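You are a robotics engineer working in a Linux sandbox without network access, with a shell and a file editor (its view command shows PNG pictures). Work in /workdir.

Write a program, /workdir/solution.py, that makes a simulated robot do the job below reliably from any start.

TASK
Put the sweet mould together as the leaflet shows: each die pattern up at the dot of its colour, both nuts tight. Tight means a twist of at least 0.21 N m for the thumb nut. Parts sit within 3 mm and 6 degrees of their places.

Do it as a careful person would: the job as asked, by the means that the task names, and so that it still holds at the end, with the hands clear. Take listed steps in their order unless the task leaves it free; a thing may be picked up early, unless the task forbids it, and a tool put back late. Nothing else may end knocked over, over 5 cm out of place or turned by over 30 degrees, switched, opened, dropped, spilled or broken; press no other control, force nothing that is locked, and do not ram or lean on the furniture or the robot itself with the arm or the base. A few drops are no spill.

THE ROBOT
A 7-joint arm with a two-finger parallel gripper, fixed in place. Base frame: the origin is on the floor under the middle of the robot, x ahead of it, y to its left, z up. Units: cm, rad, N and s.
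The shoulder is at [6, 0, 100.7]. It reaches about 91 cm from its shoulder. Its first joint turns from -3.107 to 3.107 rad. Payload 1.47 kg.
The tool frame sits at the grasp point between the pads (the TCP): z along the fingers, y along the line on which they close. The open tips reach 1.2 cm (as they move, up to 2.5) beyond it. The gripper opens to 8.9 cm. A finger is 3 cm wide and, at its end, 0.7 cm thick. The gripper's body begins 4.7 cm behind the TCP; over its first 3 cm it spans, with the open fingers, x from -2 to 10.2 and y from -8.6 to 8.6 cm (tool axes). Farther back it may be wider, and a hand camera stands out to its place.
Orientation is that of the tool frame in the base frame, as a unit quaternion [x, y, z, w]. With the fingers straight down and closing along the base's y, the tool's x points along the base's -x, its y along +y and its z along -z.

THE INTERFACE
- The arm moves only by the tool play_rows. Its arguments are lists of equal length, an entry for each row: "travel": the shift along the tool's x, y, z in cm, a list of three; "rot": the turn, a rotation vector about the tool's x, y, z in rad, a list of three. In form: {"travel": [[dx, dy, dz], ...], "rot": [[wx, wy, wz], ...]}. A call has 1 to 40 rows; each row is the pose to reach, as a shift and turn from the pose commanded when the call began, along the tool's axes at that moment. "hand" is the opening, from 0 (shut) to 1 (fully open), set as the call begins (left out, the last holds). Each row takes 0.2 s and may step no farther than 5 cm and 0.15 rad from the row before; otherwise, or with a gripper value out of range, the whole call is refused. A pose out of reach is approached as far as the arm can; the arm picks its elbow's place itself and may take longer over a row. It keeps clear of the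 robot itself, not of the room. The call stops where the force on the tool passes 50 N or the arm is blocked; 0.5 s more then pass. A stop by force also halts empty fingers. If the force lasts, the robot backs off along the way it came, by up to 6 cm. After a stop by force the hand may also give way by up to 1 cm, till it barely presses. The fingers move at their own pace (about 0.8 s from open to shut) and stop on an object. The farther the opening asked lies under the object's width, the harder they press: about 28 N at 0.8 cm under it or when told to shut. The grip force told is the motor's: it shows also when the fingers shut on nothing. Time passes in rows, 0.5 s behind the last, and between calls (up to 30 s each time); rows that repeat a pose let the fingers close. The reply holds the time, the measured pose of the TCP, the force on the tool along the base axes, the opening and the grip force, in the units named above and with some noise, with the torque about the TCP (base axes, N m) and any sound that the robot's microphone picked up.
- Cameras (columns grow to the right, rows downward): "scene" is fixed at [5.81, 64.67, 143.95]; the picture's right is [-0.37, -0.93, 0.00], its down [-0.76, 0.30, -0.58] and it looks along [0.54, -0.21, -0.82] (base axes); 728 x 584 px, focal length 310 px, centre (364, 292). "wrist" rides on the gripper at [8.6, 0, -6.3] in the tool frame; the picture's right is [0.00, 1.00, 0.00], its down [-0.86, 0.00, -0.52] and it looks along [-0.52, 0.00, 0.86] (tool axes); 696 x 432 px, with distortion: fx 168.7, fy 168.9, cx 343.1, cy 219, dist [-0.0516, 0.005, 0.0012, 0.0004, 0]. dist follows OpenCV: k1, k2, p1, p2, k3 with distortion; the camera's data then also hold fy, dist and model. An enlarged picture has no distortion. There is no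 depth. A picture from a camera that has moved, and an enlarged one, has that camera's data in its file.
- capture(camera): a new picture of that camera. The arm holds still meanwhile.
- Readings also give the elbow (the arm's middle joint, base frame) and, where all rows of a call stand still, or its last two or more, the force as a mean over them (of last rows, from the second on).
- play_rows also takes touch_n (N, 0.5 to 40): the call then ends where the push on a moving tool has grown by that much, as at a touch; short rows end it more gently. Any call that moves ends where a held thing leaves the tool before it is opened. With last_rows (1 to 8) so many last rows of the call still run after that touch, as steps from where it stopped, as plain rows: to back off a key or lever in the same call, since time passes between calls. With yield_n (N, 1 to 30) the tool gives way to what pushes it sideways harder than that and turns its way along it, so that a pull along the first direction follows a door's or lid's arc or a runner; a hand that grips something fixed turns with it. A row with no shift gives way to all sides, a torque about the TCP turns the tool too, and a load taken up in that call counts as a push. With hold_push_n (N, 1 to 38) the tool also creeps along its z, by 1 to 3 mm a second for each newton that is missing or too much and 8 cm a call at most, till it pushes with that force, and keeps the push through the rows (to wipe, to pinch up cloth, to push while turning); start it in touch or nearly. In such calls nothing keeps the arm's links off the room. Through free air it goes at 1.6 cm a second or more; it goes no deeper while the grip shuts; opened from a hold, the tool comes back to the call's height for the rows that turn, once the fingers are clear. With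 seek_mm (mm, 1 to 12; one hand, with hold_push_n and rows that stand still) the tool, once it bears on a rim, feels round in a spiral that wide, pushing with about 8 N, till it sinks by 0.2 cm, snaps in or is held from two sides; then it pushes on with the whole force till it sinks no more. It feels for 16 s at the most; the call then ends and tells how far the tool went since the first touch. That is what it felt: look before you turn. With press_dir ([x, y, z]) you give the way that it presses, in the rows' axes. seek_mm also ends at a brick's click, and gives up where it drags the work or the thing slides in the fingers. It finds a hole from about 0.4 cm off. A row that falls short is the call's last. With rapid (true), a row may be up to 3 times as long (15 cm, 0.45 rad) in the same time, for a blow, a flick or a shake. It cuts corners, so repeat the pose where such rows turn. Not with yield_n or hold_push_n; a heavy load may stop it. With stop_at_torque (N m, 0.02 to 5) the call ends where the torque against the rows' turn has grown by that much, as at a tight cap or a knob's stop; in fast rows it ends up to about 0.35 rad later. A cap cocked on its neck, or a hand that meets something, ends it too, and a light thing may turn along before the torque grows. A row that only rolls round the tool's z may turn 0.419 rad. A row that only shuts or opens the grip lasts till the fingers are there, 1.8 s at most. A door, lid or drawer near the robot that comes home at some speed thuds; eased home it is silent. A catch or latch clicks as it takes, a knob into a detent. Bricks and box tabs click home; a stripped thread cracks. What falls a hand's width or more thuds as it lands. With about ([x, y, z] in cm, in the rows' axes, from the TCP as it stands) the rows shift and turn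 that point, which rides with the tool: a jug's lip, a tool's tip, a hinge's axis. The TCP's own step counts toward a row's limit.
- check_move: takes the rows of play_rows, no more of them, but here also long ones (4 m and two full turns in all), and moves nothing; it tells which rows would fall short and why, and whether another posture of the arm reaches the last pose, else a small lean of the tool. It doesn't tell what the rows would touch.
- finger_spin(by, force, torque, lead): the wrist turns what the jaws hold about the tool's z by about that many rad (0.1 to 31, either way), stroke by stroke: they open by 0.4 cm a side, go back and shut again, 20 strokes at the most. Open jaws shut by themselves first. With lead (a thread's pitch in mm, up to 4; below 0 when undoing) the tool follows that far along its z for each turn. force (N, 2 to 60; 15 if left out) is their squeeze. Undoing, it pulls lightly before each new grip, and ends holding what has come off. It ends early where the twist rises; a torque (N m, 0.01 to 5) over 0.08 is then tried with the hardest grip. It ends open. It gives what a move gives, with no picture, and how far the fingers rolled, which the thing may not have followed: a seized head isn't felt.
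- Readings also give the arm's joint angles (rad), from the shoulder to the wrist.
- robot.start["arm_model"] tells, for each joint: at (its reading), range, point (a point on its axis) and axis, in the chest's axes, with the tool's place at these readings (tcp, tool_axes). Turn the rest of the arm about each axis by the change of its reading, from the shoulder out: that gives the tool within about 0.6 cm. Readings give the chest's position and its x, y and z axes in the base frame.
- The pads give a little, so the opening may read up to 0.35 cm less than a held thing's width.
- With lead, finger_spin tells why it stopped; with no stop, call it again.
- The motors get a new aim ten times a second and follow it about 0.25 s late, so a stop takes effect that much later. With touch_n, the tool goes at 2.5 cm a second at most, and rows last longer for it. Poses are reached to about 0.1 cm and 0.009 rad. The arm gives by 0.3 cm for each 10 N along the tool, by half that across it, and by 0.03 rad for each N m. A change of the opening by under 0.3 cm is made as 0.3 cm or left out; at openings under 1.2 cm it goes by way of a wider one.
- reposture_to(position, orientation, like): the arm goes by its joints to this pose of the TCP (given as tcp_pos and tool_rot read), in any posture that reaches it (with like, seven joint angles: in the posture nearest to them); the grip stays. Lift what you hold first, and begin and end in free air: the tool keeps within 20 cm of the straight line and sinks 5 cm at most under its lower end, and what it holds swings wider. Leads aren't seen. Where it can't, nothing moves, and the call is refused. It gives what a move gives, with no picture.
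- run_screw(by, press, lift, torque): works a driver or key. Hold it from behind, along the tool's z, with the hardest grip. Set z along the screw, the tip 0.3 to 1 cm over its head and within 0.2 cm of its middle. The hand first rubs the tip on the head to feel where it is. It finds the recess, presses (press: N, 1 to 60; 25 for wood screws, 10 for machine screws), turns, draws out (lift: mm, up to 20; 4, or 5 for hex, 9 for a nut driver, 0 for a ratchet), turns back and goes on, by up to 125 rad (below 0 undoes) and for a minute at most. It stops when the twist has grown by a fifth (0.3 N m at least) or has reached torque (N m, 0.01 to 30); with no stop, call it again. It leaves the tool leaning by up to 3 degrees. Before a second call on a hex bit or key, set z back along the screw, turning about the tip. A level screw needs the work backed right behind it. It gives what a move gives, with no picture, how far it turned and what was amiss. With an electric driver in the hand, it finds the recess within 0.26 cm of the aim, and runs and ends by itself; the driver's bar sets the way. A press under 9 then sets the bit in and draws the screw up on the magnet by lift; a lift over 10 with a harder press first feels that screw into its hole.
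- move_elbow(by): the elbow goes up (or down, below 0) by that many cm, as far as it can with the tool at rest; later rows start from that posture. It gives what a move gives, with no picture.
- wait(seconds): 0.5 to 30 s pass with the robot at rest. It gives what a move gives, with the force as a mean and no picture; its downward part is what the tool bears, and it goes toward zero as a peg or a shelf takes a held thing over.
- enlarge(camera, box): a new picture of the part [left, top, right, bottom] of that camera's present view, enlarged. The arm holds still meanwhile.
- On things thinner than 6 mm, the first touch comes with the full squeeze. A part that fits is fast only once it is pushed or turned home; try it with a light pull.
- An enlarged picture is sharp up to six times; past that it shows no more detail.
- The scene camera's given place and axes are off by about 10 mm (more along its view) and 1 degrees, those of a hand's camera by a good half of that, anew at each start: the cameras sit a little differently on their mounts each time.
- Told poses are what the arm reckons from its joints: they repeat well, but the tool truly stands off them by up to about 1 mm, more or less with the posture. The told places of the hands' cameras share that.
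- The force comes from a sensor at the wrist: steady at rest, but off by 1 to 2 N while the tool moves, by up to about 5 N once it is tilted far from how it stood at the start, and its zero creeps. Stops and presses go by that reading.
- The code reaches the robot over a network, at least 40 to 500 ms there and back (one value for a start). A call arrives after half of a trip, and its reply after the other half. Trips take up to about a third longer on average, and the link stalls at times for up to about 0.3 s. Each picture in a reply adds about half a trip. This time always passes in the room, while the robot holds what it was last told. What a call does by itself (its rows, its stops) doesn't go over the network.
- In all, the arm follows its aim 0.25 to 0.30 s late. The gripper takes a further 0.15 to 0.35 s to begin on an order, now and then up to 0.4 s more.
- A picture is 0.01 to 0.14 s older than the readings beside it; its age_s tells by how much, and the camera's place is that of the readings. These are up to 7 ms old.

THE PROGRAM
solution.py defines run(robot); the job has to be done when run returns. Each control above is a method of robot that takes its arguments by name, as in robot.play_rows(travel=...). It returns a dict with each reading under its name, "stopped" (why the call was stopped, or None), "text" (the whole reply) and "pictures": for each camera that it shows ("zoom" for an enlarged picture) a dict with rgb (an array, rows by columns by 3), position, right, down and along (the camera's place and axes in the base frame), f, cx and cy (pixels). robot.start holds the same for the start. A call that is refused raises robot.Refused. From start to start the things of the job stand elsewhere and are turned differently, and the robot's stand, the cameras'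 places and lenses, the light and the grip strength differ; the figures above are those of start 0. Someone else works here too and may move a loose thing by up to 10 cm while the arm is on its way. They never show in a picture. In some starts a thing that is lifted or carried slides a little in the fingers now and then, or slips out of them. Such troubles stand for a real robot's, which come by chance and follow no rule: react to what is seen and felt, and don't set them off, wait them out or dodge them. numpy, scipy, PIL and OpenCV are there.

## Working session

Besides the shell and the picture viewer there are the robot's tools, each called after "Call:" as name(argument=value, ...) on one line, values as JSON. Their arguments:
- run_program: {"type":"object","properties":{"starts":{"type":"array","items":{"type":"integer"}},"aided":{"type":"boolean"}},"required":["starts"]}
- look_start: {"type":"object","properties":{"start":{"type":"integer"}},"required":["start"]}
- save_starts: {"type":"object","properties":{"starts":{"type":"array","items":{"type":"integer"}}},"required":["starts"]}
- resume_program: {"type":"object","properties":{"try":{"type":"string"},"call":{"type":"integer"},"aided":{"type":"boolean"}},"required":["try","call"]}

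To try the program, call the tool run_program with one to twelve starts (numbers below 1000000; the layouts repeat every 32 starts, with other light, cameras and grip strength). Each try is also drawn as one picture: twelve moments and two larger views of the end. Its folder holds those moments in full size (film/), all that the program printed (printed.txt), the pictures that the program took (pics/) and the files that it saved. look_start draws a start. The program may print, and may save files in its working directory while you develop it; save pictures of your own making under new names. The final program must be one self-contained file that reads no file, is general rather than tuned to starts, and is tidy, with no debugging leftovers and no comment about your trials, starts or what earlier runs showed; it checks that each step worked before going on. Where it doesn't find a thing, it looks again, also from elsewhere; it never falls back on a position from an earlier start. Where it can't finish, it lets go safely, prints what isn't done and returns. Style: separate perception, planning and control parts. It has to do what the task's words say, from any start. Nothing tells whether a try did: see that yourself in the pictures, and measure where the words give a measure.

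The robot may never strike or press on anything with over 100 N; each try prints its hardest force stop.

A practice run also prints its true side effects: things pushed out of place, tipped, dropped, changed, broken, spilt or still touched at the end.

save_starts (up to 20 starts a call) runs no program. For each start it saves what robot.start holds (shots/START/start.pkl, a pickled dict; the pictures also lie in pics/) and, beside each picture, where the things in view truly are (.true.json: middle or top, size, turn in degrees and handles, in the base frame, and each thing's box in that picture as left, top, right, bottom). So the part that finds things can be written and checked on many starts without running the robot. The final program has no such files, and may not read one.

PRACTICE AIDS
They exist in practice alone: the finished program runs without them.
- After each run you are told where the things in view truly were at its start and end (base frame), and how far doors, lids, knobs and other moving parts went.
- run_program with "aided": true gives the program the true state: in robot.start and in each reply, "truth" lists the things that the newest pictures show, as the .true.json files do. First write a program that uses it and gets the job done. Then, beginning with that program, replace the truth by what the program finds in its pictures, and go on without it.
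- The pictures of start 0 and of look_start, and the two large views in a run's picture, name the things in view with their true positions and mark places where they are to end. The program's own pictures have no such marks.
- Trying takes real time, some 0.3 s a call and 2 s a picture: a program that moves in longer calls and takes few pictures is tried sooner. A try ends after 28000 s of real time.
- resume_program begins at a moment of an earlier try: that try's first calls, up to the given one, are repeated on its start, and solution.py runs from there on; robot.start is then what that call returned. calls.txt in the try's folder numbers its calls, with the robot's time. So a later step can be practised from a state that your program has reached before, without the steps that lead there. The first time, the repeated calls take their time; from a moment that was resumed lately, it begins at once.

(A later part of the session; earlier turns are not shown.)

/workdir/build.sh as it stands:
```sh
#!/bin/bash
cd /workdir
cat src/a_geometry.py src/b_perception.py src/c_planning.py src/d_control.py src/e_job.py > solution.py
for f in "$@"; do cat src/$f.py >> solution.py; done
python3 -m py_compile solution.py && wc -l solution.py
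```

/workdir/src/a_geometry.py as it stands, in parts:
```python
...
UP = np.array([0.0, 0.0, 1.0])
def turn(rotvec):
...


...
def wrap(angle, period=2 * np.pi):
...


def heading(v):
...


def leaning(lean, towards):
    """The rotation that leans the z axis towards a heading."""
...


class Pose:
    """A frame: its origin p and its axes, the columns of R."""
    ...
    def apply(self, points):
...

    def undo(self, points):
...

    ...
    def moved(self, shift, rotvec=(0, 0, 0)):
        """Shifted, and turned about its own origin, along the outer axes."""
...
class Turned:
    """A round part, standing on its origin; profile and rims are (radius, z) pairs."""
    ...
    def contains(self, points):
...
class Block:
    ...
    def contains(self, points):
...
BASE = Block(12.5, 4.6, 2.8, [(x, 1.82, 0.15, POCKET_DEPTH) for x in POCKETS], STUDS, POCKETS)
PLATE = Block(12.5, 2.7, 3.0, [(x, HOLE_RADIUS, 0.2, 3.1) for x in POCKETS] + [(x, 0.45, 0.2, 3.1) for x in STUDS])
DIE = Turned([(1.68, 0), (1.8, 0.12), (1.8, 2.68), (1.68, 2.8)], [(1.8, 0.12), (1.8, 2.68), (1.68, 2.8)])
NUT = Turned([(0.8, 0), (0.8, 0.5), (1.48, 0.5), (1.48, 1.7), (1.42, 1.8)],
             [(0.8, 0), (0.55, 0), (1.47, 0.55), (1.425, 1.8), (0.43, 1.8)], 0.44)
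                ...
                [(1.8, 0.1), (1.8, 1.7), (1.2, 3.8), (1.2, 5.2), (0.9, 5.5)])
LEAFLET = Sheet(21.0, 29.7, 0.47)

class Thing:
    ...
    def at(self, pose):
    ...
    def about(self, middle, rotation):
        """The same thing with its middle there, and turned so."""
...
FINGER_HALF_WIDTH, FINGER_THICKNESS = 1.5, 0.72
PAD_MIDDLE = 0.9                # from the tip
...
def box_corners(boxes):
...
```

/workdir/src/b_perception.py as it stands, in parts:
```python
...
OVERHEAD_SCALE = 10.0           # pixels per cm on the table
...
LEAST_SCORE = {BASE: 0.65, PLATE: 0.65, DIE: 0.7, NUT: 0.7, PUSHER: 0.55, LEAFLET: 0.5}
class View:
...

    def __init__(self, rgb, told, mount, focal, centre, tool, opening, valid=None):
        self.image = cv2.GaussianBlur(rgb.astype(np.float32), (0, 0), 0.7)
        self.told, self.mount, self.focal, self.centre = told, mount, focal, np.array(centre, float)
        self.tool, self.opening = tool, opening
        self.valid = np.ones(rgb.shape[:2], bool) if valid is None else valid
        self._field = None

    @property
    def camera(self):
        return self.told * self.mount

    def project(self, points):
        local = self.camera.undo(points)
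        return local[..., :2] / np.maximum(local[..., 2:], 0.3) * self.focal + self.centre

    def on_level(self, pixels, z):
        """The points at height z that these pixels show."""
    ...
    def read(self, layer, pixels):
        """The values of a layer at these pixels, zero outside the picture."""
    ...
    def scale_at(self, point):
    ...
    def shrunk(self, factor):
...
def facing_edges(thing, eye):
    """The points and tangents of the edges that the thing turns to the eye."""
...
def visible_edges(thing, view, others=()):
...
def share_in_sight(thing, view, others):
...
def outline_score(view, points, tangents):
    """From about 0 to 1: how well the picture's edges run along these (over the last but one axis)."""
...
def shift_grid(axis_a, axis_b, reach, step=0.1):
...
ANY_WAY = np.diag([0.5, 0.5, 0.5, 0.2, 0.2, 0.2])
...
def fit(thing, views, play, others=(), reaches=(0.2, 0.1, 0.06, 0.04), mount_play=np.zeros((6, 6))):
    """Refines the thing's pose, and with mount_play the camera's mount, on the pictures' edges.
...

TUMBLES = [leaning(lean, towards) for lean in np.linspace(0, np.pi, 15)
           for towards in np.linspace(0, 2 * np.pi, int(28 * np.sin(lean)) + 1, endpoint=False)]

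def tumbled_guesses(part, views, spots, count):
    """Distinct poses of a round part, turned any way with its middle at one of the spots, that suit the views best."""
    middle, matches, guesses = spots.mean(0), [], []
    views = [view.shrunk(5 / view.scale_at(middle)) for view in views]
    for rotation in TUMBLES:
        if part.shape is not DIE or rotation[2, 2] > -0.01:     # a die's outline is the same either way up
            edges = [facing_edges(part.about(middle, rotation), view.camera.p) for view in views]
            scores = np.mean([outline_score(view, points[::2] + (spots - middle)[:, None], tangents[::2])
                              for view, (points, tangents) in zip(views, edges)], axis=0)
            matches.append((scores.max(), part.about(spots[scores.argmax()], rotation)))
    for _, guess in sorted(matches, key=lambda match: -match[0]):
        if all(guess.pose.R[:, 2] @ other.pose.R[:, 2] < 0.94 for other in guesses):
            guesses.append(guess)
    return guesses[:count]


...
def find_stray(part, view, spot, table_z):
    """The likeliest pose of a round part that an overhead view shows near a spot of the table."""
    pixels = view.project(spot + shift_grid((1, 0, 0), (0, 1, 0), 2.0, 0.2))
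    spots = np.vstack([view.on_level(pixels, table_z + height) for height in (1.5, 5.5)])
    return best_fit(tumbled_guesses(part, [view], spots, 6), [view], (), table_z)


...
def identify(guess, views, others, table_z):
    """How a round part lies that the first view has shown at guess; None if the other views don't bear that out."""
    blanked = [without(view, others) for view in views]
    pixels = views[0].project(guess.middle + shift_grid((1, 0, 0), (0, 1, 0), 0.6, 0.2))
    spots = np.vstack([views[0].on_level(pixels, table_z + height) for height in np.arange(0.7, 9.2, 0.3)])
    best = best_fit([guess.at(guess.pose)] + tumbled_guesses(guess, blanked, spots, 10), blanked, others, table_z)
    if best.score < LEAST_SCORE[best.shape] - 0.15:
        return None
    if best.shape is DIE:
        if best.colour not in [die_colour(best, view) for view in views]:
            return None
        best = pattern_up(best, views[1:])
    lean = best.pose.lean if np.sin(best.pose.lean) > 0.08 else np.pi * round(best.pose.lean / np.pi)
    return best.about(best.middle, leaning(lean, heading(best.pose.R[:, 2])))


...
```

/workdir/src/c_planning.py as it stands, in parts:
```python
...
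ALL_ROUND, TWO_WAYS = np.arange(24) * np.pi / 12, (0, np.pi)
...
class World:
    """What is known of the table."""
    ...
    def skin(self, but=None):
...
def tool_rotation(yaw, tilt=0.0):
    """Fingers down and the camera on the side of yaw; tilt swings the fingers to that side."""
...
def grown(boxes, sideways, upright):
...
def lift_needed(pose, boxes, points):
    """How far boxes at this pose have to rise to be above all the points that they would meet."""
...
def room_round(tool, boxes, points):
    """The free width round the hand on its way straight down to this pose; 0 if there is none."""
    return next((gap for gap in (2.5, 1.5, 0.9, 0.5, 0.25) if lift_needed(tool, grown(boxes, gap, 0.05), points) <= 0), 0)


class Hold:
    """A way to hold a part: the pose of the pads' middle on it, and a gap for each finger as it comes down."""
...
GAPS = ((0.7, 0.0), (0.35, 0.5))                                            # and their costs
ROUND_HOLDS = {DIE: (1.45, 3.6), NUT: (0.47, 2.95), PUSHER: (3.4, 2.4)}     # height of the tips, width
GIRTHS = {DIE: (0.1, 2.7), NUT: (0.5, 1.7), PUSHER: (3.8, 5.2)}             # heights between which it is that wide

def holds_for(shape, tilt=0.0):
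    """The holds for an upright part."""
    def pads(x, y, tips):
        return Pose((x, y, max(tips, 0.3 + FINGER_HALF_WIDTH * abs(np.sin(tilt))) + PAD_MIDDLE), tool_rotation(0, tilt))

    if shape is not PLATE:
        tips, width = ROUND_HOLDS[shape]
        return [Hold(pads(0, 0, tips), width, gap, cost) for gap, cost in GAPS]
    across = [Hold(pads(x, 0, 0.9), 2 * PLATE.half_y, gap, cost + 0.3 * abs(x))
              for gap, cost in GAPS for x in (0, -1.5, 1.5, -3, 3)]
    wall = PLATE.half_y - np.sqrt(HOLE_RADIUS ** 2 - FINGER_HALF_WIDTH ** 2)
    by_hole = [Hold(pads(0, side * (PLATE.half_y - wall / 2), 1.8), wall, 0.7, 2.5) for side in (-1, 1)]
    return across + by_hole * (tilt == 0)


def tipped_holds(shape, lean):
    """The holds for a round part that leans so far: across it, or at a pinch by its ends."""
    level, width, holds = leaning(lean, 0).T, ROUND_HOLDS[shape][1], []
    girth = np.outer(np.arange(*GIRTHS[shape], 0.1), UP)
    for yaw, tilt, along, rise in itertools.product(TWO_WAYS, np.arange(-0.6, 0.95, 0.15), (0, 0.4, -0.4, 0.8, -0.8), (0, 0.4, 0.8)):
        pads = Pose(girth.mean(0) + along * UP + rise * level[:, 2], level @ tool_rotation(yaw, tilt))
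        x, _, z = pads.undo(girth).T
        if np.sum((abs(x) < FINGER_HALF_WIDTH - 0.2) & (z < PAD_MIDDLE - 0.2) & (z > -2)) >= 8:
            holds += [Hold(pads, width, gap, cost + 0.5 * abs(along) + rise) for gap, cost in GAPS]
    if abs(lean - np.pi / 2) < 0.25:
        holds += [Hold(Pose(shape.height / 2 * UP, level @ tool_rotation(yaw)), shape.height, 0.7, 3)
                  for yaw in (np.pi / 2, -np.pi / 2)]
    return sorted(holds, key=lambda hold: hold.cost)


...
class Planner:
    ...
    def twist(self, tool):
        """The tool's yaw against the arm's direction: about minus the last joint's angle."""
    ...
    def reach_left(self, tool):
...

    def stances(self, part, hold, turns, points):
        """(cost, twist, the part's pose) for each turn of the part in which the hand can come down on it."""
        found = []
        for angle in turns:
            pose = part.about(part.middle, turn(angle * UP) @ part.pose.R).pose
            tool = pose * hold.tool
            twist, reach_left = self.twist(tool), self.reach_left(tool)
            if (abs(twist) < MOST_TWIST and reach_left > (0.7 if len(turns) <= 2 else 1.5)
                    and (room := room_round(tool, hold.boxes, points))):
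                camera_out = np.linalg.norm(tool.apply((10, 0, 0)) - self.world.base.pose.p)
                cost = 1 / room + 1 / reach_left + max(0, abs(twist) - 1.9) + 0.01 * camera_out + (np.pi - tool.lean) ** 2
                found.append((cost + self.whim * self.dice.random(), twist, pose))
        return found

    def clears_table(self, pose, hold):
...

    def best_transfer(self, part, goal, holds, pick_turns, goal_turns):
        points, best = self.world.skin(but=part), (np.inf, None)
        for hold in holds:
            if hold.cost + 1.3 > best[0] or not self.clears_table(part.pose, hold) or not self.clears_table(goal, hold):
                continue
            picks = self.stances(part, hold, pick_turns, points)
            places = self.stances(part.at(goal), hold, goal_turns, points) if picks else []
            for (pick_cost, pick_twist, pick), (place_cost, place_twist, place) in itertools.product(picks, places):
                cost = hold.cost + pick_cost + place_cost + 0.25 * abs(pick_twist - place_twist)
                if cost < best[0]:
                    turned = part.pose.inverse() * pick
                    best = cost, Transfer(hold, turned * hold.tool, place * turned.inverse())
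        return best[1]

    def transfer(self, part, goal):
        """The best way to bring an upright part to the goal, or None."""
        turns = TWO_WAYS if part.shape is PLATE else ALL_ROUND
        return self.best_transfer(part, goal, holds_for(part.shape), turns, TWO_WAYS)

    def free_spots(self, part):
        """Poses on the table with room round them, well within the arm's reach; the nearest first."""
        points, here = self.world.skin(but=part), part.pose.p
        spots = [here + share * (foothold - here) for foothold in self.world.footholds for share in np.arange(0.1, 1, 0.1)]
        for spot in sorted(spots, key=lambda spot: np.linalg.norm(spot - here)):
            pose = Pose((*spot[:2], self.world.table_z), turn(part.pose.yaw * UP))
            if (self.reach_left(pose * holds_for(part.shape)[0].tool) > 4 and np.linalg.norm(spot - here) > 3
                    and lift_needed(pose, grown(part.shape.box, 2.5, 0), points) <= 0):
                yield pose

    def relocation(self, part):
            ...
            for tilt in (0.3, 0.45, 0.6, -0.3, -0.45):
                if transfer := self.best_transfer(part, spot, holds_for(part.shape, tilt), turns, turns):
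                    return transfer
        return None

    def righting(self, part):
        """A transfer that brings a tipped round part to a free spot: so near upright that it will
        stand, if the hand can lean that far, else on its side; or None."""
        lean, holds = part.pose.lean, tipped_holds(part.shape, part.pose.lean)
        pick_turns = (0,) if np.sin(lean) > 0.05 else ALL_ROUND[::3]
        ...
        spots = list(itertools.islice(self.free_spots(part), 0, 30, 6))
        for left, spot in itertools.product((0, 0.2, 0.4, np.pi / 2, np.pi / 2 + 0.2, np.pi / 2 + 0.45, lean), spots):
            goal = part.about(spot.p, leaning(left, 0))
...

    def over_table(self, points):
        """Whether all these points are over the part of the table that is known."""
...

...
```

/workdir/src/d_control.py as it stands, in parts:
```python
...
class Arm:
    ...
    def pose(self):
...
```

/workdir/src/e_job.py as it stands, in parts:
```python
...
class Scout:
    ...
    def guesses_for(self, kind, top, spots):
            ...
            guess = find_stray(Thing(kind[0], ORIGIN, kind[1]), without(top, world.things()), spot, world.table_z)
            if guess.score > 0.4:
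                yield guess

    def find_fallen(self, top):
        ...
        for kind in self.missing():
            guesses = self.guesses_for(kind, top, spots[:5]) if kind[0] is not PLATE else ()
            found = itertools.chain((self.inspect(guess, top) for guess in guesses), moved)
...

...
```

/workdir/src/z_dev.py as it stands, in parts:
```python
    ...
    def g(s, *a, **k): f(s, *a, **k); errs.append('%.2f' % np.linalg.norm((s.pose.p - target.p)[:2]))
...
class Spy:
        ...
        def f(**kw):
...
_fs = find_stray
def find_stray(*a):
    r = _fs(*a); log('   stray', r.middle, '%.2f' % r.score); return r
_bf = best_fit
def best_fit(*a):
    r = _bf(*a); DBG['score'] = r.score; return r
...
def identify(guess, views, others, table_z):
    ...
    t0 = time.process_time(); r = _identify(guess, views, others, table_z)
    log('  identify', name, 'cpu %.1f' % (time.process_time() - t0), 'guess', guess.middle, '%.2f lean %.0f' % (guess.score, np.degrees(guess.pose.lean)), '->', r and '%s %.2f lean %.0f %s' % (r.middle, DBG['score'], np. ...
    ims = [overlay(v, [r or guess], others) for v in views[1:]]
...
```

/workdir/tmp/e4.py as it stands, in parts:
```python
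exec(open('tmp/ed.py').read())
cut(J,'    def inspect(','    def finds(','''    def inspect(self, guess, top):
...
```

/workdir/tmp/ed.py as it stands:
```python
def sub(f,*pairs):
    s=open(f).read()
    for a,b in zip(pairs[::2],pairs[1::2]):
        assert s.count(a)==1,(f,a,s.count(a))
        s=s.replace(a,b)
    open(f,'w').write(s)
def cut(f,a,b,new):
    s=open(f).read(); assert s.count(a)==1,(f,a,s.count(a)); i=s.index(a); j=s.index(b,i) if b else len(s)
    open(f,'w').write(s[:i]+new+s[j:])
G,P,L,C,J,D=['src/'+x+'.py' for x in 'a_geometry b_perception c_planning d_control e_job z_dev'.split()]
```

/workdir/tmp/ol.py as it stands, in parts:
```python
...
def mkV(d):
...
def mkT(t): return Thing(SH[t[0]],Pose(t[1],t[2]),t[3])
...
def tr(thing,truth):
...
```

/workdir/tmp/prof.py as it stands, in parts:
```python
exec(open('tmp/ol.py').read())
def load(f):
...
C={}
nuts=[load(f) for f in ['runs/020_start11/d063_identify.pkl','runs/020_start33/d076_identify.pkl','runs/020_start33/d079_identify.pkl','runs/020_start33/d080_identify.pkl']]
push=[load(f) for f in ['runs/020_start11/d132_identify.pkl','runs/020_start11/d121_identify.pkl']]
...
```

View /workdir/tmp/m.jpg

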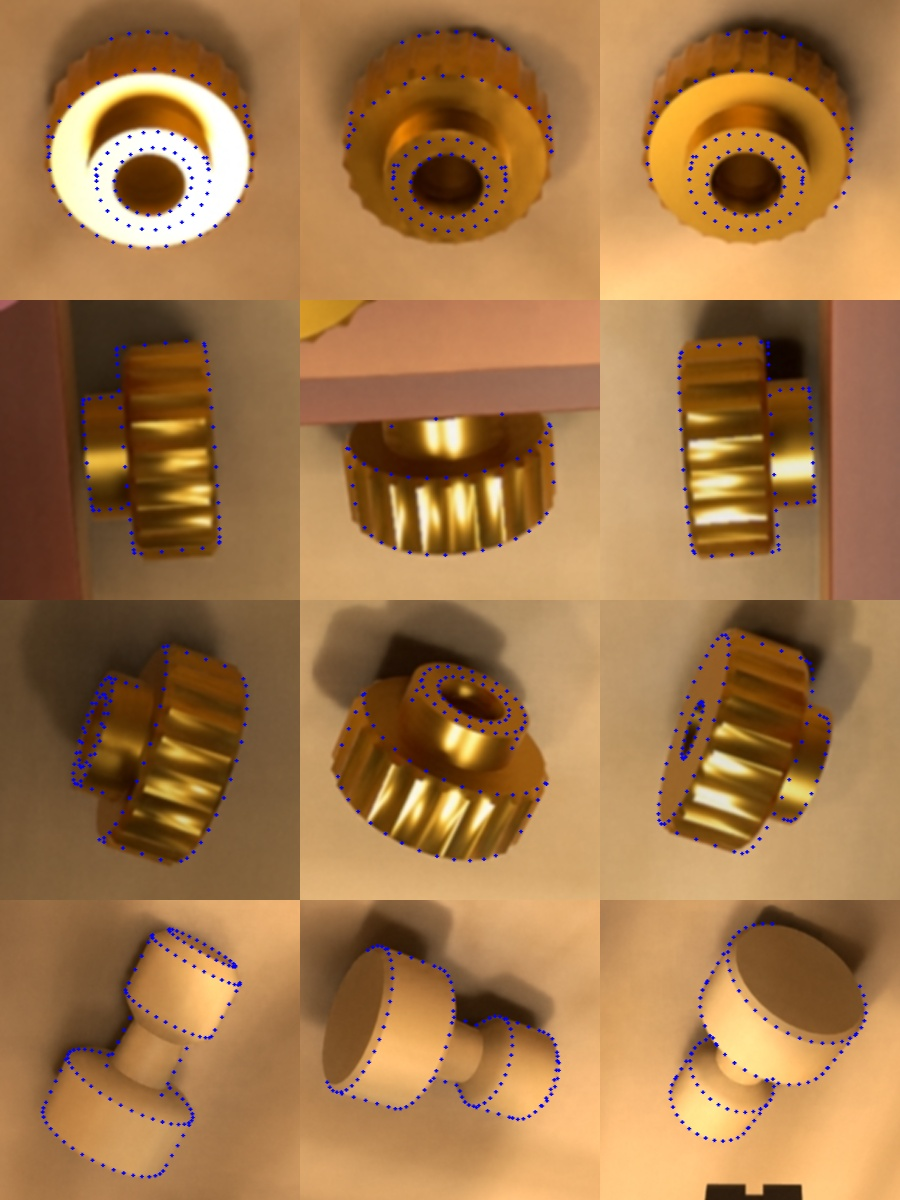

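```bash
cd /workdir && cat > tmp/e1.py <<'E'
exec(open('tmp/ed.py').read())
cut(G,'NUT = Turned(','LEAFLET =','''NUT = Turned([(0.9, 0), (0.9, 0.6), (1.42, 0.6), (1.48, 0.7), (1.48, 1.7), (1.42, 1.8)],
             [(0.9, 0), (0.52, 0), (1.46, 0.6), (1.425, 1.8), (0.43, 1.8)], 0.44)
PUSHER = Turned([(1.65, 0), (1.8, 0.12), (1.8, 1.7), (0.7, 1.8), (0.7, 3.3), (1.2, 3.8), (1.2, 5.2), (0.9, 5.5)],
                [(1.67, 0), (1.8, 0.12), (1.8, 1.7), (1.2, 3.8), (1.2, 5.2), (0.9, 5.5)])
''')
sub(P,'''TUMBLES = [leaning(lean, towards) for lean in np.linspace(0, np.pi, 15)''','''TUMBLES = [leaning(lean, towards) for lean in np.linspace(0, np.pi, 17)''')
cut(P,'def tumbled_guesses','def best_fit','''def tumbled_guesses(part, views, spots, table_z, count):
    """Distinct poses of a round part, turned any way, that suit the views best.
    Its middle is at one of the spots, or it lies on the table near them."""
    middle, matches, guesses = spots.mean(0), [], []
    views = [view.shrunk(5 / view.scale_at(middle)) for view in views]
    around = spots[spots[:, 2] < spots[:, 2].min() + 1].mean(0) * (1, 1, 0) + shift_grid((1, 0, 0), (0, 1, 0), 2.4, 0.2)
    for rotation in TUMBLES:
        if part.shape is not DIE or rotation[2, 2] > -0.01:     # a die's outline is the same either way up
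            turned = part.about(np.zeros(3), rotation)
            places = np.vstack([spots, around + (table_z - turned.skin[:, 2].min()) * UP])
            edges = [facing_edges(turned, view.camera.p - middle) for view in views]
            scores = np.mean([outline_score(view, points[::2] + places[:, None], tangents[::2])
                              for view, (points, tangents) in zip(views, edges)], axis=0)
            matches.append((scores.max(), part.about(places[scores.argmax()], rotation)))
    for _, guess in sorted(matches, key=lambda match: -match[0]):
        if all(guess.pose.R[:, 2] @ other.pose.R[:, 2] < 0.94 for other in guesses):
            guesses.append(guess)
    return guesses[:count]


''')
sub(P,'tumbled_guesses(part, [view], spots, 6)','tumbled_guesses(part, [view], spots, table_z, 6)',
 'tumbled_guesses(guess, blanked, spots, 10)','tumbled_guesses(guess, blanked, spots, table_z, 10)')
E
python3 tmp/e1.py; cat > tmp/idall.py <<'E'
import os; os.environ['OMP_NUM_THREADS']='1'
exec(open('tmp/ol.py').read())
cv2.setNumThreads(1)
from multiprocessing import Pool
_bf=best_fit; S=[]
def best_fit(g,v,o,z):
    r=_bf(g,v,o,z); S[:]=sorted([(x.score,np.degrees(x.pose.lean)) for x in g])[::-1]; return r
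def one(f):
    d=pickle.load(open(f,'rb')); views=[mkV(v) for v in d['views']]; g=mkT(d['guess']); o=[mkT(t) for t in d['others']]
    if not [t for t in d['truth'] or [] if NM[g.shape].split()[-1] in t['name']]: return f+' no truth'
    t0=time.time(); r=identify(g,views,o,d['z']); e,tilt=tr(r or g,d['truth'])
    alt=next((s for s in S if abs(s[1]-S[0][1])>25),(0,0))
    return '%s %s %.0fs %s %.2f@%.0f alt %.2f@%.0f | true %d err %.1f'%(f[5:].replace('_identify.pkl','').replace('_start','s'),NM[g.shape][-6:],time.time()-t0,'lean %.0f'%np.degrees(r.pose.lean) if r else 'NO',*S[0],*alt,tilt,np.linalg.norm(e))
with Pool(os.cpu_count()) as p:
    for l in p.imap(one,sys.argv[1:]): print(l,flush=True)
E
nproc; python3 tmp/idall.py runs/020_start11/d{016,019,063,082,088,090,092,094,106,121,132,133,141,142,144,145,150}_identify.pkl runs/020_start13/d{011,013,053}_identify.pkl runs/020_start33/d{051,060,061,063,065,066,069,073,076,079,080}_identify.pkl
```

```text
2
020s11/d016 die 12s lean 180 0.85@0 alt 0.28@46 | true 180 err 0.2
020s11/d019 die 15s lean 90 0.71@90 alt 0.38@20 | true 90 err 0.3
020s11/d063 mb nut 17s lean 180 0.73@179 alt 0.61@2 | true 180 err 0.2
020s11/d082 mb nut 16s lean 180 0.72@180 alt 0.66@25 | true 180 err 0.2
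020s11/d088 mb nut 16s lean 180 0.72@178 alt 0.70@10 | true 180 err 0.2
020s11/d090 mb nut 16s lean 180 0.71@177 alt 0.69@16 | true 180 err 0.2
020s11/d092 mb nut 15s lean 180 0.72@178 alt 0.71@15 | true 180 err 0.1
020s11/d094 mb nut 17s lean 180 0.70@178 alt 0.63@15 | true 180 err 0.1
020s11/d106 mb nut 15s lean 0 0.89@1 alt 0.62@27 | true 0 err 0.1
020s11/d121 pusher 25s lean 0 0.70@0 alt 0.18@126 | true 0 err 0.1
020s11/d132 pusher 34s lean 101 0.42@101 alt 0.20@137 | true 100 err 0.4
020s11/d133 pusher 26s NO -0.17@28 alt -0.29@73 | true 0 err 11.2
020s11/d141 pusher 26s lean 100 0.56@100 alt -0.36@55 | true 100 err 0.2
020s11/d142 pusher 26s NO -0.31@38 alt -0.31@9 | true 100 err 11.5
020s11/d144 pusher 27s NO -0.01@92 alt -0.19@7 | true 0 err 1.7
020s11/d145 pusher 25s lean 101 0.49@101 alt 0.18@134 | true 100 err 0.1
020s11/d150 pusher 24s NO 0.22@23 alt -0.03@149 | true 0 err 6.3
020s13/d011 die 9s NO 0.34@29 alt 0.23@100 | true 36 err 2.2
020s13/d013 die 9s lean 36 0.84@36 alt 0.30@76 | true 36 err 0.2
020s13/d053 mb nut 15s lean 180 0.71@177 alt 0.50@14 | true 180 err 0.1
020s33/d051 mb nut 15s lean 91 0.59@91 alt 0.14@143 | true 90 err 0.1
020s33/d060 mb nut 15s lean 90 0.56@90 alt 0.16@144 | true 90 err 0.1
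020s33/d061 mb nut 17s NO -0.53@144 alt -0.70@177 | true 90 err 16.0
020s33/d063 mb nut 17s lean 90 0.57@90 alt 0.21@57 | true 90 err 0.1
020s33/d065 mb nut 16s NO -0.24@31 alt -0.26@171 | true 0 err 1.2
020s33/d066 mb nut 17s NO 0.54@93 alt 0.20@57 | true 90 err 2.9
020s33/d069 mb nut 16s NO 0.20@96 alt 0.13@53 | true 0 err 31.9
020s33/d073 mb nut 16s NO 0.48@93 alt 0.16@31 | true 90 err 0.1
020s33/d076 mb nut 17s lean 90 0.61@90 alt 0.15@33 | true 90 err 0.1
020s33/d079 mb nut 16s lean 90 0.60@90 alt 0.33@169 | true 90 err 0.2
020s33/d080 mb nut 17s lean 0 0.93@1 alt 0.49@177 | true 0 err 0.1
```

```bash
cd /workdir && cat > tmp/e1.py <<'E'
exec(open('tmp/ed.py').read())
cut(P,'def best_fit','def find_stray','''def rest_near(part):
    """The lean at which a round part rests on a level top, if it is near one."""
    return next((lean for lean in RESTS[part.shape] if abs(part.pose.lean - lean) < 0.12), None)


def best_fit(guesses, views, others, table_z):
    """Of these guesses, each refined, the one that the views bear out best.
    It may not be inside anything, and is more likely to lie at rest than propped up."""
    views = [view.shrunk(1.5 * OVERHEAD_SCALE / view.scale_at(guesses[0].middle)) for view in views]
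    for guess in guesses:
        fit(guess, views, ANY_WAY, others, (0.4, 0.25, 0.15, 0.08))
        guess.score = np.mean([outline_score(view, *visible_edges(guess, view, others)) for view in views])
        guess.score *= np.mean([share_in_sight(guess, view, others) for view in views]) ** 0.25
        if len(views) > 1:
            guess.score -= max(0, table_z - 0.2 - guess.skin[:, 2].min()) + 0.1 * (rest_near(guess) is None)
            guess.score -= sum(thing.contains(guess.skin).mean() for thing in others)
    return max(guesses, key=lambda guess: guess.score)


''')
sub(P,'''TUMBLES = [''','''RESTS = {DIE: (0, np.pi / 2, np.pi), NUT: (0, np.pi / 2, np.pi), PUSHER: (0, 1.745, np.pi)}
TUMBLES = [''','best.score < LEAST_SCORE[best.shape] - 0.15','best.score < 0.6 * LEAST_SCORE[best.shape]',
'''    lean = best.pose.lean if np.sin(best.pose.lean) > 0.08 else np.pi * round(best.pose.lean / np.pi)
''','''    lean = best.pose.lean if rest_near(best) is None else rest_near(best)
''')
sub(L,'''        return [Hold(pads(0, 0, tips), width, gap, cost) for gap, cost in GAPS]''','''        return [Hold(pads(x, 0, tips), width, gap, cost + 4 * abs(x)) for x in (0, 0.7, -0.7) for gap, cost in GAPS]''',
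'NUT: (0.5, 1.7), PUSHER','NUT: (0.7, 1.7), PUSHER')
cut(L,'    girth = np.outer','    if abs(lean - np.pi / 2) < 0.25','''    girth = np.outer(np.linspace(*GIRTHS[shape], 20), UP)
    for yaw, tilt, aside, rise in itertools.product(TWO_WAYS, np.arange(-0.75, 0.95, 0.15), np.arange(-1.2, 1.3, 0.3), np.arange(0, 1.3, 0.3)):
        pads = Pose(girth.mean(0) + level @ (aside, 0, rise), level @ tool_rotation(yaw, tilt))
        x, _, z = pads.undo(girth).T
        length = np.mean((abs(x) < FINGER_HALF_WIDTH - 0.15) & (z < PAD_MIDDLE - 0.1) & (z > -2)) * np.ptp(GIRTHS[shape])
        if length > 0.55:
            holds += [Hold(pads, width, gap, cost + 0.5 * abs(aside) + 0.5 * rise + 1 / length) for gap, cost in GAPS]
''')
sub(L,'''        holds += [Hold(Pose(shape.height / 2 * UP, level @ tool_rotation(yaw)), shape.height, 0.7, 3)
                  for yaw in (np.pi / 2, -np.pi / 2)]''','''        holds += [Hold(Pose(shape.height / 2 * UP + level @ (0, aside, 0), level @ tool_rotation(yaw)), shape.height, 0.7, 4 + abs(aside))
                  for yaw in (np.pi / 2, -np.pi / 2) for aside in (0, 0.7, -0.7)]''',
'(0, 0.2, 0.4, np.pi / 2, np.pi / 2 + 0.2, np.pi / 2 + 0.45, lean)','(0, 0.2, 0.4, np.pi / 2, np.pi / 2 + 0.3, lean)')
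E
python3 tmp/e1.py; cat > tmp/rt.py <<'E'
import os; os.environ['OMP_NUM_THREADS']='1'
exec(open('tmp/ol.py').read())
from multiprocessing import Pool
def one(f):
    d=pickle.load(open(f,'rb')); views=[mkV(v) for v in d['views']]; g=mkT(d['guess']); o=[mkT(t) for t in d['others']]
    r=identify(g,views,o,d['z']); e,tilt=tr(r or g,d['truth'])
    s='%s %s true %d err %.1f '%(f[5:].replace('_identify.pkl','').replace('_start','s'),NM[g.shape][-6:],tilt,np.linalg.norm(e))
    if not r: return s+'NO'
    w=World(); w.table_z=d['z']; w.base=o[0]; w.leaflet=o[1]; w.loose=o[2:]+[r]
    w.footholds=list(w.base.pose.apply(box_corners(BASE.box)[0,::2]))+list(w.leaflet.pose.apply([(-15,0,0),(15,0,0)]))+[p.pose.p for p in w.loose]
    p=Planner(w,np.array([6,0,100.7]))
    for k in range(3):
        t0=time.time()
        if r.pose.lean<.01: t=p.transfer(r,w.base.pose*Pose((10.5,0,6.55))); s+='| upright %s'%bool(t); break
        t=p.righting(r)
        if not t: s+='| None %.0fs'%(time.time()-t0); break
        s+='| %.0fs %.2f->%.2f w %.1f tool %.2f %.2f cost %.1f '%(time.time()-t0,r.pose.lean,t.goal.lean,t.hold.width,np.pi-(r.pose*t.grasp).lean,np.pi-(t.goal*t.grasp).lean,t.hold.cost)
        lean=min(RESTS[r.shape],key=lambda x:abs(x-t.goal.lean)); q=r.about(r.at(t.goal).middle,leaning(lean,heading(t.goal.R[:,2]))); r.pose=q.pose.moved((w.table_z-q.skin[:,2].min())*UP)
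    return s
with Pool(os.cpu_count()) as p:
    for l in p.imap(one,sys.argv[1:]): print(l,flush=True)
E
python3 tmp/rt.py runs/020_start11/d{016,063,092,132,141}_identify.pkl runs/020_start13/d{013,053}_identify.pkl runs/020_start33/d{051,073,079}_identify.pkl
```

```text
020s11/d016 die true 180 err 0.2 | 56s 3.14->1.87 w 3.6 tool 0.90 0.37 cost 1.0 | 21s 1.57->0.20 w 3.6 tool 0.75 0.62 cost 1.4 | upright True
020s11/d063 mb nut true 180 err 0.2 | 0s 3.14->3.14 w 3.0 tool 0.00 0.00 cost 1.7 | 0s 3.14->3.14 w 3.0 tool 0.00 0.00 cost 1.7 | 1s 3.14->3.14 w 3.0 tool 0.00 0.00 cost 1.7 
020s11/d092 mb nut true 180 err 0.1 | 2s 3.14->1.87 w 3.0 tool 0.90 0.37 cost 2.1 | 2s 1.57->0.20 w 3.0 tool 0.45 0.92 cost 1.5 | upright True
020s11/d132 pusher true 100 err 0.3 | 6s 1.75->0.20 w 2.4 tool 0.90 0.64 cost 1.4 | upright True
020s11/d141 pusher true 100 err 0.2 | 1s 1.75->0.00 w 2.4 tool 0.90 0.84 cost 2.2 | upright True
020s13/d013 die true 36 err 0.2 | 55s 0.58->0.00 w 3.6 tool 0.00 0.58 cost 0.9 | upright True
020s13/d053 mb nut true 180 err 0.1 | 10s 3.14->3.14 w 3.0 tool 0.00 0.00 cost 2.2 | 1s 3.14->3.14 w 3.0 tool 0.00 0.00 cost 1.7 | 1s 3.14->3.14 w 3.0 tool 0.00 0.00 cost 1.7 
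020s33/d051 mb nut true 90 err 0.1 | 28s 1.57->1.57 w 3.0 tool 0.00 0.00 cost 2.1 | 1s 1.57->0.20 w 3.0 tool 0.90 0.47 cost 1.8 | upright True
020s33/d073 mb nut true 90 err 0.1 | 34s 1.57->1.57 w 3.0 tool 0.00 0.00 cost 1.5 | 27s 1.57->1.57 w 3.0 tool 0.30 0.30 cost 1.2 | 2s 1.57->0.40 w 3.0 tool 0.60 0.57 cost 2.1 
020s33/d079 mb nut true 90 err 0.2 | 1s 1.57->0.20 w 3.0 tool 0.90 0.47 cost 1.8 | upright True
```

```bash
cd /workdir && cat > tmp/e1.py <<'E'
exec(open('tmp/ed.py').read())
cut(L,'    girth = np.outer','        x, _, z = pads','''    girth = np.outer(np.linspace(*GIRTHS[shape], 20), UP)
    depth = -((shape.skin - girth.mean(0)) @ level[:, 2]).min()
    for yaw, tilt, aside, rise in itertools.product(TWO_WAYS, np.arange(-0.9, 0.95, 0.15), np.arange(-1.2, 1.3, 0.2), (0, 0.4, 0.8)):
        least = 0.25 + FINGER_HALF_WIDTH * abs(np.sin(tilt)) + PAD_MIDDLE * np.cos(tilt) - depth
        pads = Pose(girth.mean(0) + level @ (aside, 0, max(0, least) + rise), level @ tool_rotation(yaw, tilt))
''')
cut(L,'        lean, holds = part.pose.lean, tipped','    def over_table','''        lean, points = part.pose.lean, self.world.skin(but=part)
        turns = (0,) if np.sin(lean) > 0.05 else ALL_ROUND[::2]
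        holds = [hold for hold in tipped_holds(part.shape, lean) if self.clears_table(part.pose, hold)]
        spots = list(itertools.islice(self.free_spots(part), 0, 30, 6))
        for left in (0, 0.2, 0.4, np.pi / 2, np.pi / 2 + 0.15, np.pi / 2 + 0.3, lean):
            goals = [part.about(spot.p, leaning(left, 0)).lowered_to(self.world.table_z).pose for spot in spots]
            usable = list(itertools.islice((hold for hold in holds if goals and self.clears_table(goals[0], hold)
                                            and self.stances(part, hold, turns, points)), 16))
            for goal in goals:
                if transfer := self.best_transfer(part, goal, usable, turns, ALL_ROUND[::2]):
                    return transfer
        return None

''')
sub(G,'''    @property
    def kind(self):''','''    def lowered_to(self, z):
        return self.at(self.pose.moved((z - self.skin[:, 2].min()) * UP))

    @property
    def kind(self):''')
sub(P,'''    return best.about(best.middle, leaning(lean, heading(best.pose.R[:, 2])))''','''    best = best.about(best.middle, leaning(lean, heading(best.pose.R[:, 2])))
    return best.lowered_to(table_z) if best.skin[:, 2].min() < table_z + 0.3 else best''',
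'''            turned = part.about(np.zeros(3), rotation)
            places = np.vstack([spots, around + (table_z - turned.skin[:, 2].min()) * UP])
''','''            turned = part.about(np.zeros(3), rotation)
            places = np.vstack([spots, around + turned.lowered_to(table_z).middle])
''')
E
python3 tmp/e1.py; python3 tmp/rt.py runs/020_start11/d{016,063,092,132,141}_identify.pkl runs/020_start13/d{013,053}_identify.pkl runs/020_start33/d{051,073,079}_identify.pkl
```

```text
020s11/d016 die true 180 err 0.2 | 15s 3.14->1.72 w 3.6 tool 0.90 0.52 cost 0.7 | 6s 1.57->0.20 w 3.6 tool 0.45 0.92 cost 0.8 | upright True
020s11/d063 mb nut true 180 err 0.2 | 2s 3.14->1.87 w 3.0 tool 0.90 0.37 cost 1.6 | 2s 1.57->0.20 w 3.0 tool 0.45 0.92 cost 1.3 | upright True
020s11/d092 mb nut true 180 err 0.2 | 2s 3.14->1.87 w 3.0 tool 0.90 0.37 cost 1.6 | 3s 1.57->0.20 w 3.0 tool 0.45 0.92 cost 1.3 | upright True
020s11/d132 pusher true 100 err 0.2 | 1s 1.75->0.00 w 2.4 tool 0.90 0.84 cost 2.1 | upright True
020s11/d141 pusher true 100 err 0.2 | 1s 1.75->0.00 w 2.4 tool 0.90 0.84 cost 2.1 | upright True
020s13/d013 die true 36 err 0.2 | 5s 0.58->0.00 w 3.6 tool 0.60 0.02 cost 0.8 | upright True
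020s13/d053 mb nut true 180 err 0.1 | None 53s
020s33/d051 mb nut true 90 err 0.1 | 1s 1.57->0.20 w 3.0 tool 0.90 0.47 cost 2.0 | upright True
020s33/d073 mb nut true 90 err 0.1 | 1s 1.57->0.20 w 3.0 tool 0.90 0.47 cost 2.5 | upright True
020s33/d079 mb nut true 90 err 0.2 | 3s 1.57->0.20 w 3.0 tool 0.90 0.47 cost 1.6 | upright True
```

```bash
cd /workdir && cat > tmp/e1.py <<'E'
exec(open('tmp/ed.py').read())
sub(L,'''    def stances(self''','''    def turns_of(self, part):
        """The turns about the vertical that leave a part looking the same; some are square with the base."""
        if part.shape is PLATE:
            return TWO_WAYS
        return (0,) if np.sin(part.pose.lean) > 0.05 else ALL_ROUND + self.world.base.pose.yaw - part.pose.yaw

    def stances(self''',
'''        turns = TWO_WAYS if part.shape is PLATE else ALL_ROUND
        return self.best_transfer(part, goal, holds_for(part.shape), turns, TWO_WAYS)''','''        return self.best_transfer(part, goal, holds_for(part.shape), TWO_WAYS)''',
'''        turns = TWO_WAYS if part.shape is PLATE else ALL_ROUND
        for spot''','''        for spot''','holds_for(part.shape, tilt), turns, turns)','holds_for(part.shape, tilt), self.turns_of(part))',
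'def best_transfer(self, part, goal, holds, pick_turns, goal_turns)','def best_transfer(self, part, goal, holds, goal_turns)',
'self.stances(part, hold, pick_turns, points)','self.stances(part, hold, self.turns_of(part), points)',
'''        turns = (0,) if np.sin(lean) > 0.05 else ALL_ROUND[::2]
''','','self.stances(part, hold, turns, points)), 16','self.stances(part, hold, self.turns_of(part), points)), 16',
'usable, turns, ALL_ROUND[::2]','usable, ALL_ROUND[::2]')
E
python3 tmp/e1.py; python3 tmp/rt.py runs/020_start11/d063_identify.pkl runs/020_start13/d053_identify.pkl
```

```text
020s11/d063 mb nut true 180 err 0.2 | 2s 3.14->1.87 w 3.0 tool 0.90 0.37 cost 1.6 | 3s 1.57->0.20 w 3.0 tool 0.45 0.92 cost 1.3 | upright True
020s13/d053 mb nut true 180 err 0.1 | None 126s
```

```bash
cd /workdir && cat > tmp/t1.py <<'E'
exec(open('tmp/ol.py').read())
d=pickle.load(open('runs/020_start13/d053_identify.pkl','rb')); views=[mkV(v) for v in d['views']]; g=mkT(d['guess']); o=[mkT(t) for t in d['others']]
r=identify(g,views,o,d['z'])
w=World(); w.table_z=d['z']; w.base=o[0]; w.leaflet=o[1]; w.loose=o[2:]+[r]
w.footholds=list(w.base.pose.apply(box_corners(BASE.box)[0,::2]))+list(w.leaflet.pose.apply([(-15,0,0),(15,0,0)]))+[p.pose.p for p in w.loose]
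p=Planner(w,np.array([6,0,100.7])); pts=w.skin(but=r)
print(w.base.pose.undo(r.middle),[(NM[t.shape],w.base.pose.undo(t.middle)) for t in o[2:]])
print([w.base.pose.undo(s.p) for s in p.free_spots(r)][:8])
H=[h for h in tipped_holds(NUT,np.pi) if p.clears_table(r.pose,h)]; print(len(H))
for h in H[:200:5]:
    t0=time.time(); print('%.1f %.2f'%(h.cost,np.pi-(r.pose*h.tool).lean),h.tool.p,len(p.stances(r,h,p.turns_of(r),pts)),'%.2f'%(time.time()-t0),end=' ; ')
E
python3 tmp/t1.py
```

```text
[-9.43 -6.22  0.9 ] [('die', array([-5.5, -0. ,  3. ])), ('die', array([0., 0., 3.])), ('die', array([5.5, 0. , 3. ])), ('plate', array([0. , 0. , 4.3])), ('thumb nut', array([ 33.79, -16.42,   0.9 ])), ('pusher', array([33.7 , 11.31,  2.75])), ('pusher', array([18.2 , -7.6 ,  2.75])), ('pusher', array([9.59, 8.57, 2.75]))]
[array([ 3.53, -9.28,  0.  ]), array([-10.82,   8.72,   0.  ]), array([  7.86, -10.3 ,   0.  ]), array([ 12.18, -11.32,   0.  ]), array([20.76,  6.05,  0.  ]), array([ 25.15, -14.38,   0.  ]), array([25.07,  7.8 ,  0.  ])]
128
1.3 0.00 [ 0.    0.   -0.95] 0 0.78 ; 1.4 0.00 [ 0.2  -0.   -0.95] 0 0.79 ; 1.6 0.00 [-0.6   0.   -0.95] 0 0.78 ; 1.6 0.90 [-1.05 -0.   -1.18] 0 0.73 ; 1.7 0.75 [ 0.69  0.   -1.3 ] 0 0.79 ; 1.8 0.00 [ 1.   -0.   -0.95] 0 0.80 ; 1.8 0.15 [-0.36  0.   -1.15] 0 0.77 ; 1.9 0.15 [-0.16  0.   -1.15] 0 0.81 ; 1.9 0.30 [-0.53  0.   -1.28] 0 0.79 ; 1.9 0.30 [ 0.53 -0.   -1.28] 0 0.75 ; 1.9 0.00 [-0.2  -0.   -0.95] 0 0.81 ; 1.9 0.30 [ 0.33  0.   -1.28] 0 0.88 ; 1.9 0.45 [-0.1   0.   -1.35] 0 0.90 ; 1.9 0.45 [ 0.1  -0.   -1.35] 0 0.79 ; 2.0 0.00 [ 0.4   0.   -0.95] 0 0.76 ; 2.1 0.00 [-0.6  -0.   -0.95] 0 0.78 ; 2.2 0.00 [-0.8   0.   -0.95] 0 0.78 ; 2.2 0.75 [-0.69 -0.   -1.3 ] 0 0.87 ; 2.3 0.15 [ 0.36  0.   -1.15] 0 0.84 ; 2.3 0.60 [-0.3  -0.   -1.36]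 0 0.77 ; 2.4 0.15 [-0.76  0.   -1.15] 0 0.85 ; 2.4 0.15 [ 0.76  0.   -1.15] 0 0.81 ; 2.4 0.00 [ 1.2   0.   -0.95] 0 0.87 ; 2.4 0.15 [-0.56  0.   -1.15] 0 0.89 ; 2.4 0.15 [-0.56  0.   -1.15] 0 0.94 ; 2.5 0.15 [-0.96  0.   -1.15] 0 0.84 ; 
```

```bash
cd /workdir && sed -i '/^for h in H/,$d' tmp/t1.py && cat >> tmp/t1.py <<'E'
h=H[25]; print(h.tool.p, w.base.pose.p, w.base.pose.yaw)
for a in p.turns_of(r)[::3]:
    pose=r.about(r.middle,turn(a*UP)@r.pose.R).pose; tool=pose*h.tool
    print('%.2f twist %.2f reach %.1f'%(wrap(tool.yaw-w.base.pose.yaw),p.twist(tool),p.reach_left(tool)),w.base.pose.undo(tool.p),np.array([lift_needed(tool,grown(b[None],.25,.05),pts) for b in h.boxes]))
E
python3 tmp/t1.py | tail -9
```

```text
[ 1.   -0.   -0.95] [42.25 44.45 74.06] -0.7851261948472564
0.00 twist -1.84 reach 19.7 [-8.43 -6.22  2.75] [  -inf   -inf   -inf   -inf   2.6    0.9    1.     1.2    -inf   -inf   -inf   -inf   2.48   3.78   0.88   1.08  -1.6   -3.    -4.6   -7.6  -11.3 ]
0.79 twist -1.06 reach 18.9 [-8.73 -5.51  2.75] [  -inf   -inf   -inf   -inf   5.6    3.9    1.    -0.4    -inf   -inf   -inf   -inf   5.48   3.78   0.88  -0.52   0.    -3.    -1.6    -inf -11.3 ]
1.57 twist -0.29 reach 18.5 [-9.43 -5.22  2.75] [  2.6    0.9   -2.    -3.4    2.6    0.9   -2.    -3.4    2.48   0.78  -2.12  -3.52   2.48   0.78  -2.12  -3.52  -1.6   -4.6    0.     -inf -11.3 ]
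2.36 twist 0.49 reach 18.5 [-10.14  -5.51   2.75] [  5.6    3.9    1.    -0.4    -inf   -inf   -inf   -inf   5.48   3.78   0.88  -0.52   -inf   -inf   -inf   -inf  -1.6   -3.    -1.6    -inf -11.3 ]
-3.14 twist 1.26 reach 19.1 [-10.43  -6.22   2.75] [  2.6    0.9    1.     1.2    -inf   -inf   -inf   -inf   2.48   3.78   0.88   1.08   -inf   -inf   -inf   -inf  -1.6   -3.    -4.6   -7.6  -11.3 ]
-2.36 twist 2.05 reach 19.9 [-10.14  -6.93   2.75] [  2.6    0.9    1.    -0.4    -inf   -inf   -inf   -inf   2.48   0.78   0.88  -0.52   -inf   -inf   -inf   -inf  -1.6   -3.     -inf  -4.6  -11.3 ]
-1.57 twist 2.85 reach 20.4 [-9.43 -7.22  2.75] [ -inf  -inf  -inf  -inf  -inf  -inf  -inf  -inf  -inf  -inf  -inf  -inf  -inf  -inf  -inf  -inf  -4.6  -4.6  -inf  -3.  -11.3]
-0.79 twist -2.64 reach 20.3 [-8.73 -6.93  2.75] [  -inf   -inf   -inf   -inf   2.6    0.9    1.    -0.4    -inf   -inf   -inf   -inf   2.48   0.78   0.88  -0.52  -1.6   -4.6    -inf  -4.6  -11.3 ]
```

```bash
cd /workdir && cat > tmp/e1.py <<'E'
exec(open('tmp/ed.py').read())
sub(L,'''    return next((gap for gap in (2.5, 1.5, 0.9, 0.5, 0.25) if lift_needed(tool, grown(boxes, gap, 0.05), points) <= 0), 0)''',
'''    def passes(gap):
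        return lift_needed(tool, grown(boxes, gap, 0.05), points) <= 0

    return next(filter(passes, (2.5, 1.5, 0.9, 0.5)), 0.25) if passes(0.25) else 0''','if length > 0.55:','if length > 0.35:')
sub(J,'if guess.score > 0.4:','if guess.score > 0.33:','spots[:5]','spots[:6]')
E
python3 tmp/e1.py; python3 tmp/rt.py runs/020_start11/d063_identify.pkl runs/020_start13/d053_identify.pkl; sed -i 's/^DROP_SHAPES.*/DROP_SHAPES = (NUT, PUSHER)/' src/z_drop.py; ./build.sh z_dev z_drop
```

```text
020s11/d063 mb nut true 180 err 0.2 | 5s 3.14->1.87 w 3.0 tool 0.90 0.37 cost 1.6 | 4s 1.57->0.20 w 3.0 tool 0.45 0.92 cost 1.3 | upright True
020s13/d053 mb nut true 180 err 0.1 | 62s 3.14->3.14 w 3.0 tool 0.15 0.15 cost 3.0 | 6s 3.14->1.87 w 3.0 tool 0.90 0.37 cost 1.6 | 7s 1.57->1.57 w 3.0 tool 0.30 0.30 cost 1.0 
1757 solution.py
```

```bash
cd /workdir && cat > tmp/e1.py <<'E'
exec(open('tmp/ed.py').read())
sub(L,'def free_spots(self, part):','def free_spots(self, part, room=2.5):','grown(part.shape.box, 2.5, 0), points) <= 0):','grown(part.shape.box, room, 0), points) <= 0):',
'''        spots = list(itertools.islice(self.free_spots(part), 0, 30, 6))''','''        spots = [spot for room in (8, 5, 2.5) for spot in itertools.islice(self.free_spots(part, room), 0, 6, 5)]''')
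E
python3 tmp/e1.py; python3 tmp/rt.py runs/020_start13/d053_identify.pkl; ./build.sh z_dev z_drop
```

```text
020s13/d053 mb nut true 180 err 0.1 | 63s 3.14->3.14 w 3.0 tool 0.15 0.15 cost 3.0 | 5s 3.14->1.87 w 3.0 tool 0.90 0.37 cost 1.6 | 8s 1.57->1.57 w 3.0 tool 0.00 0.00 cost 1.0 
1757 solution.py
```

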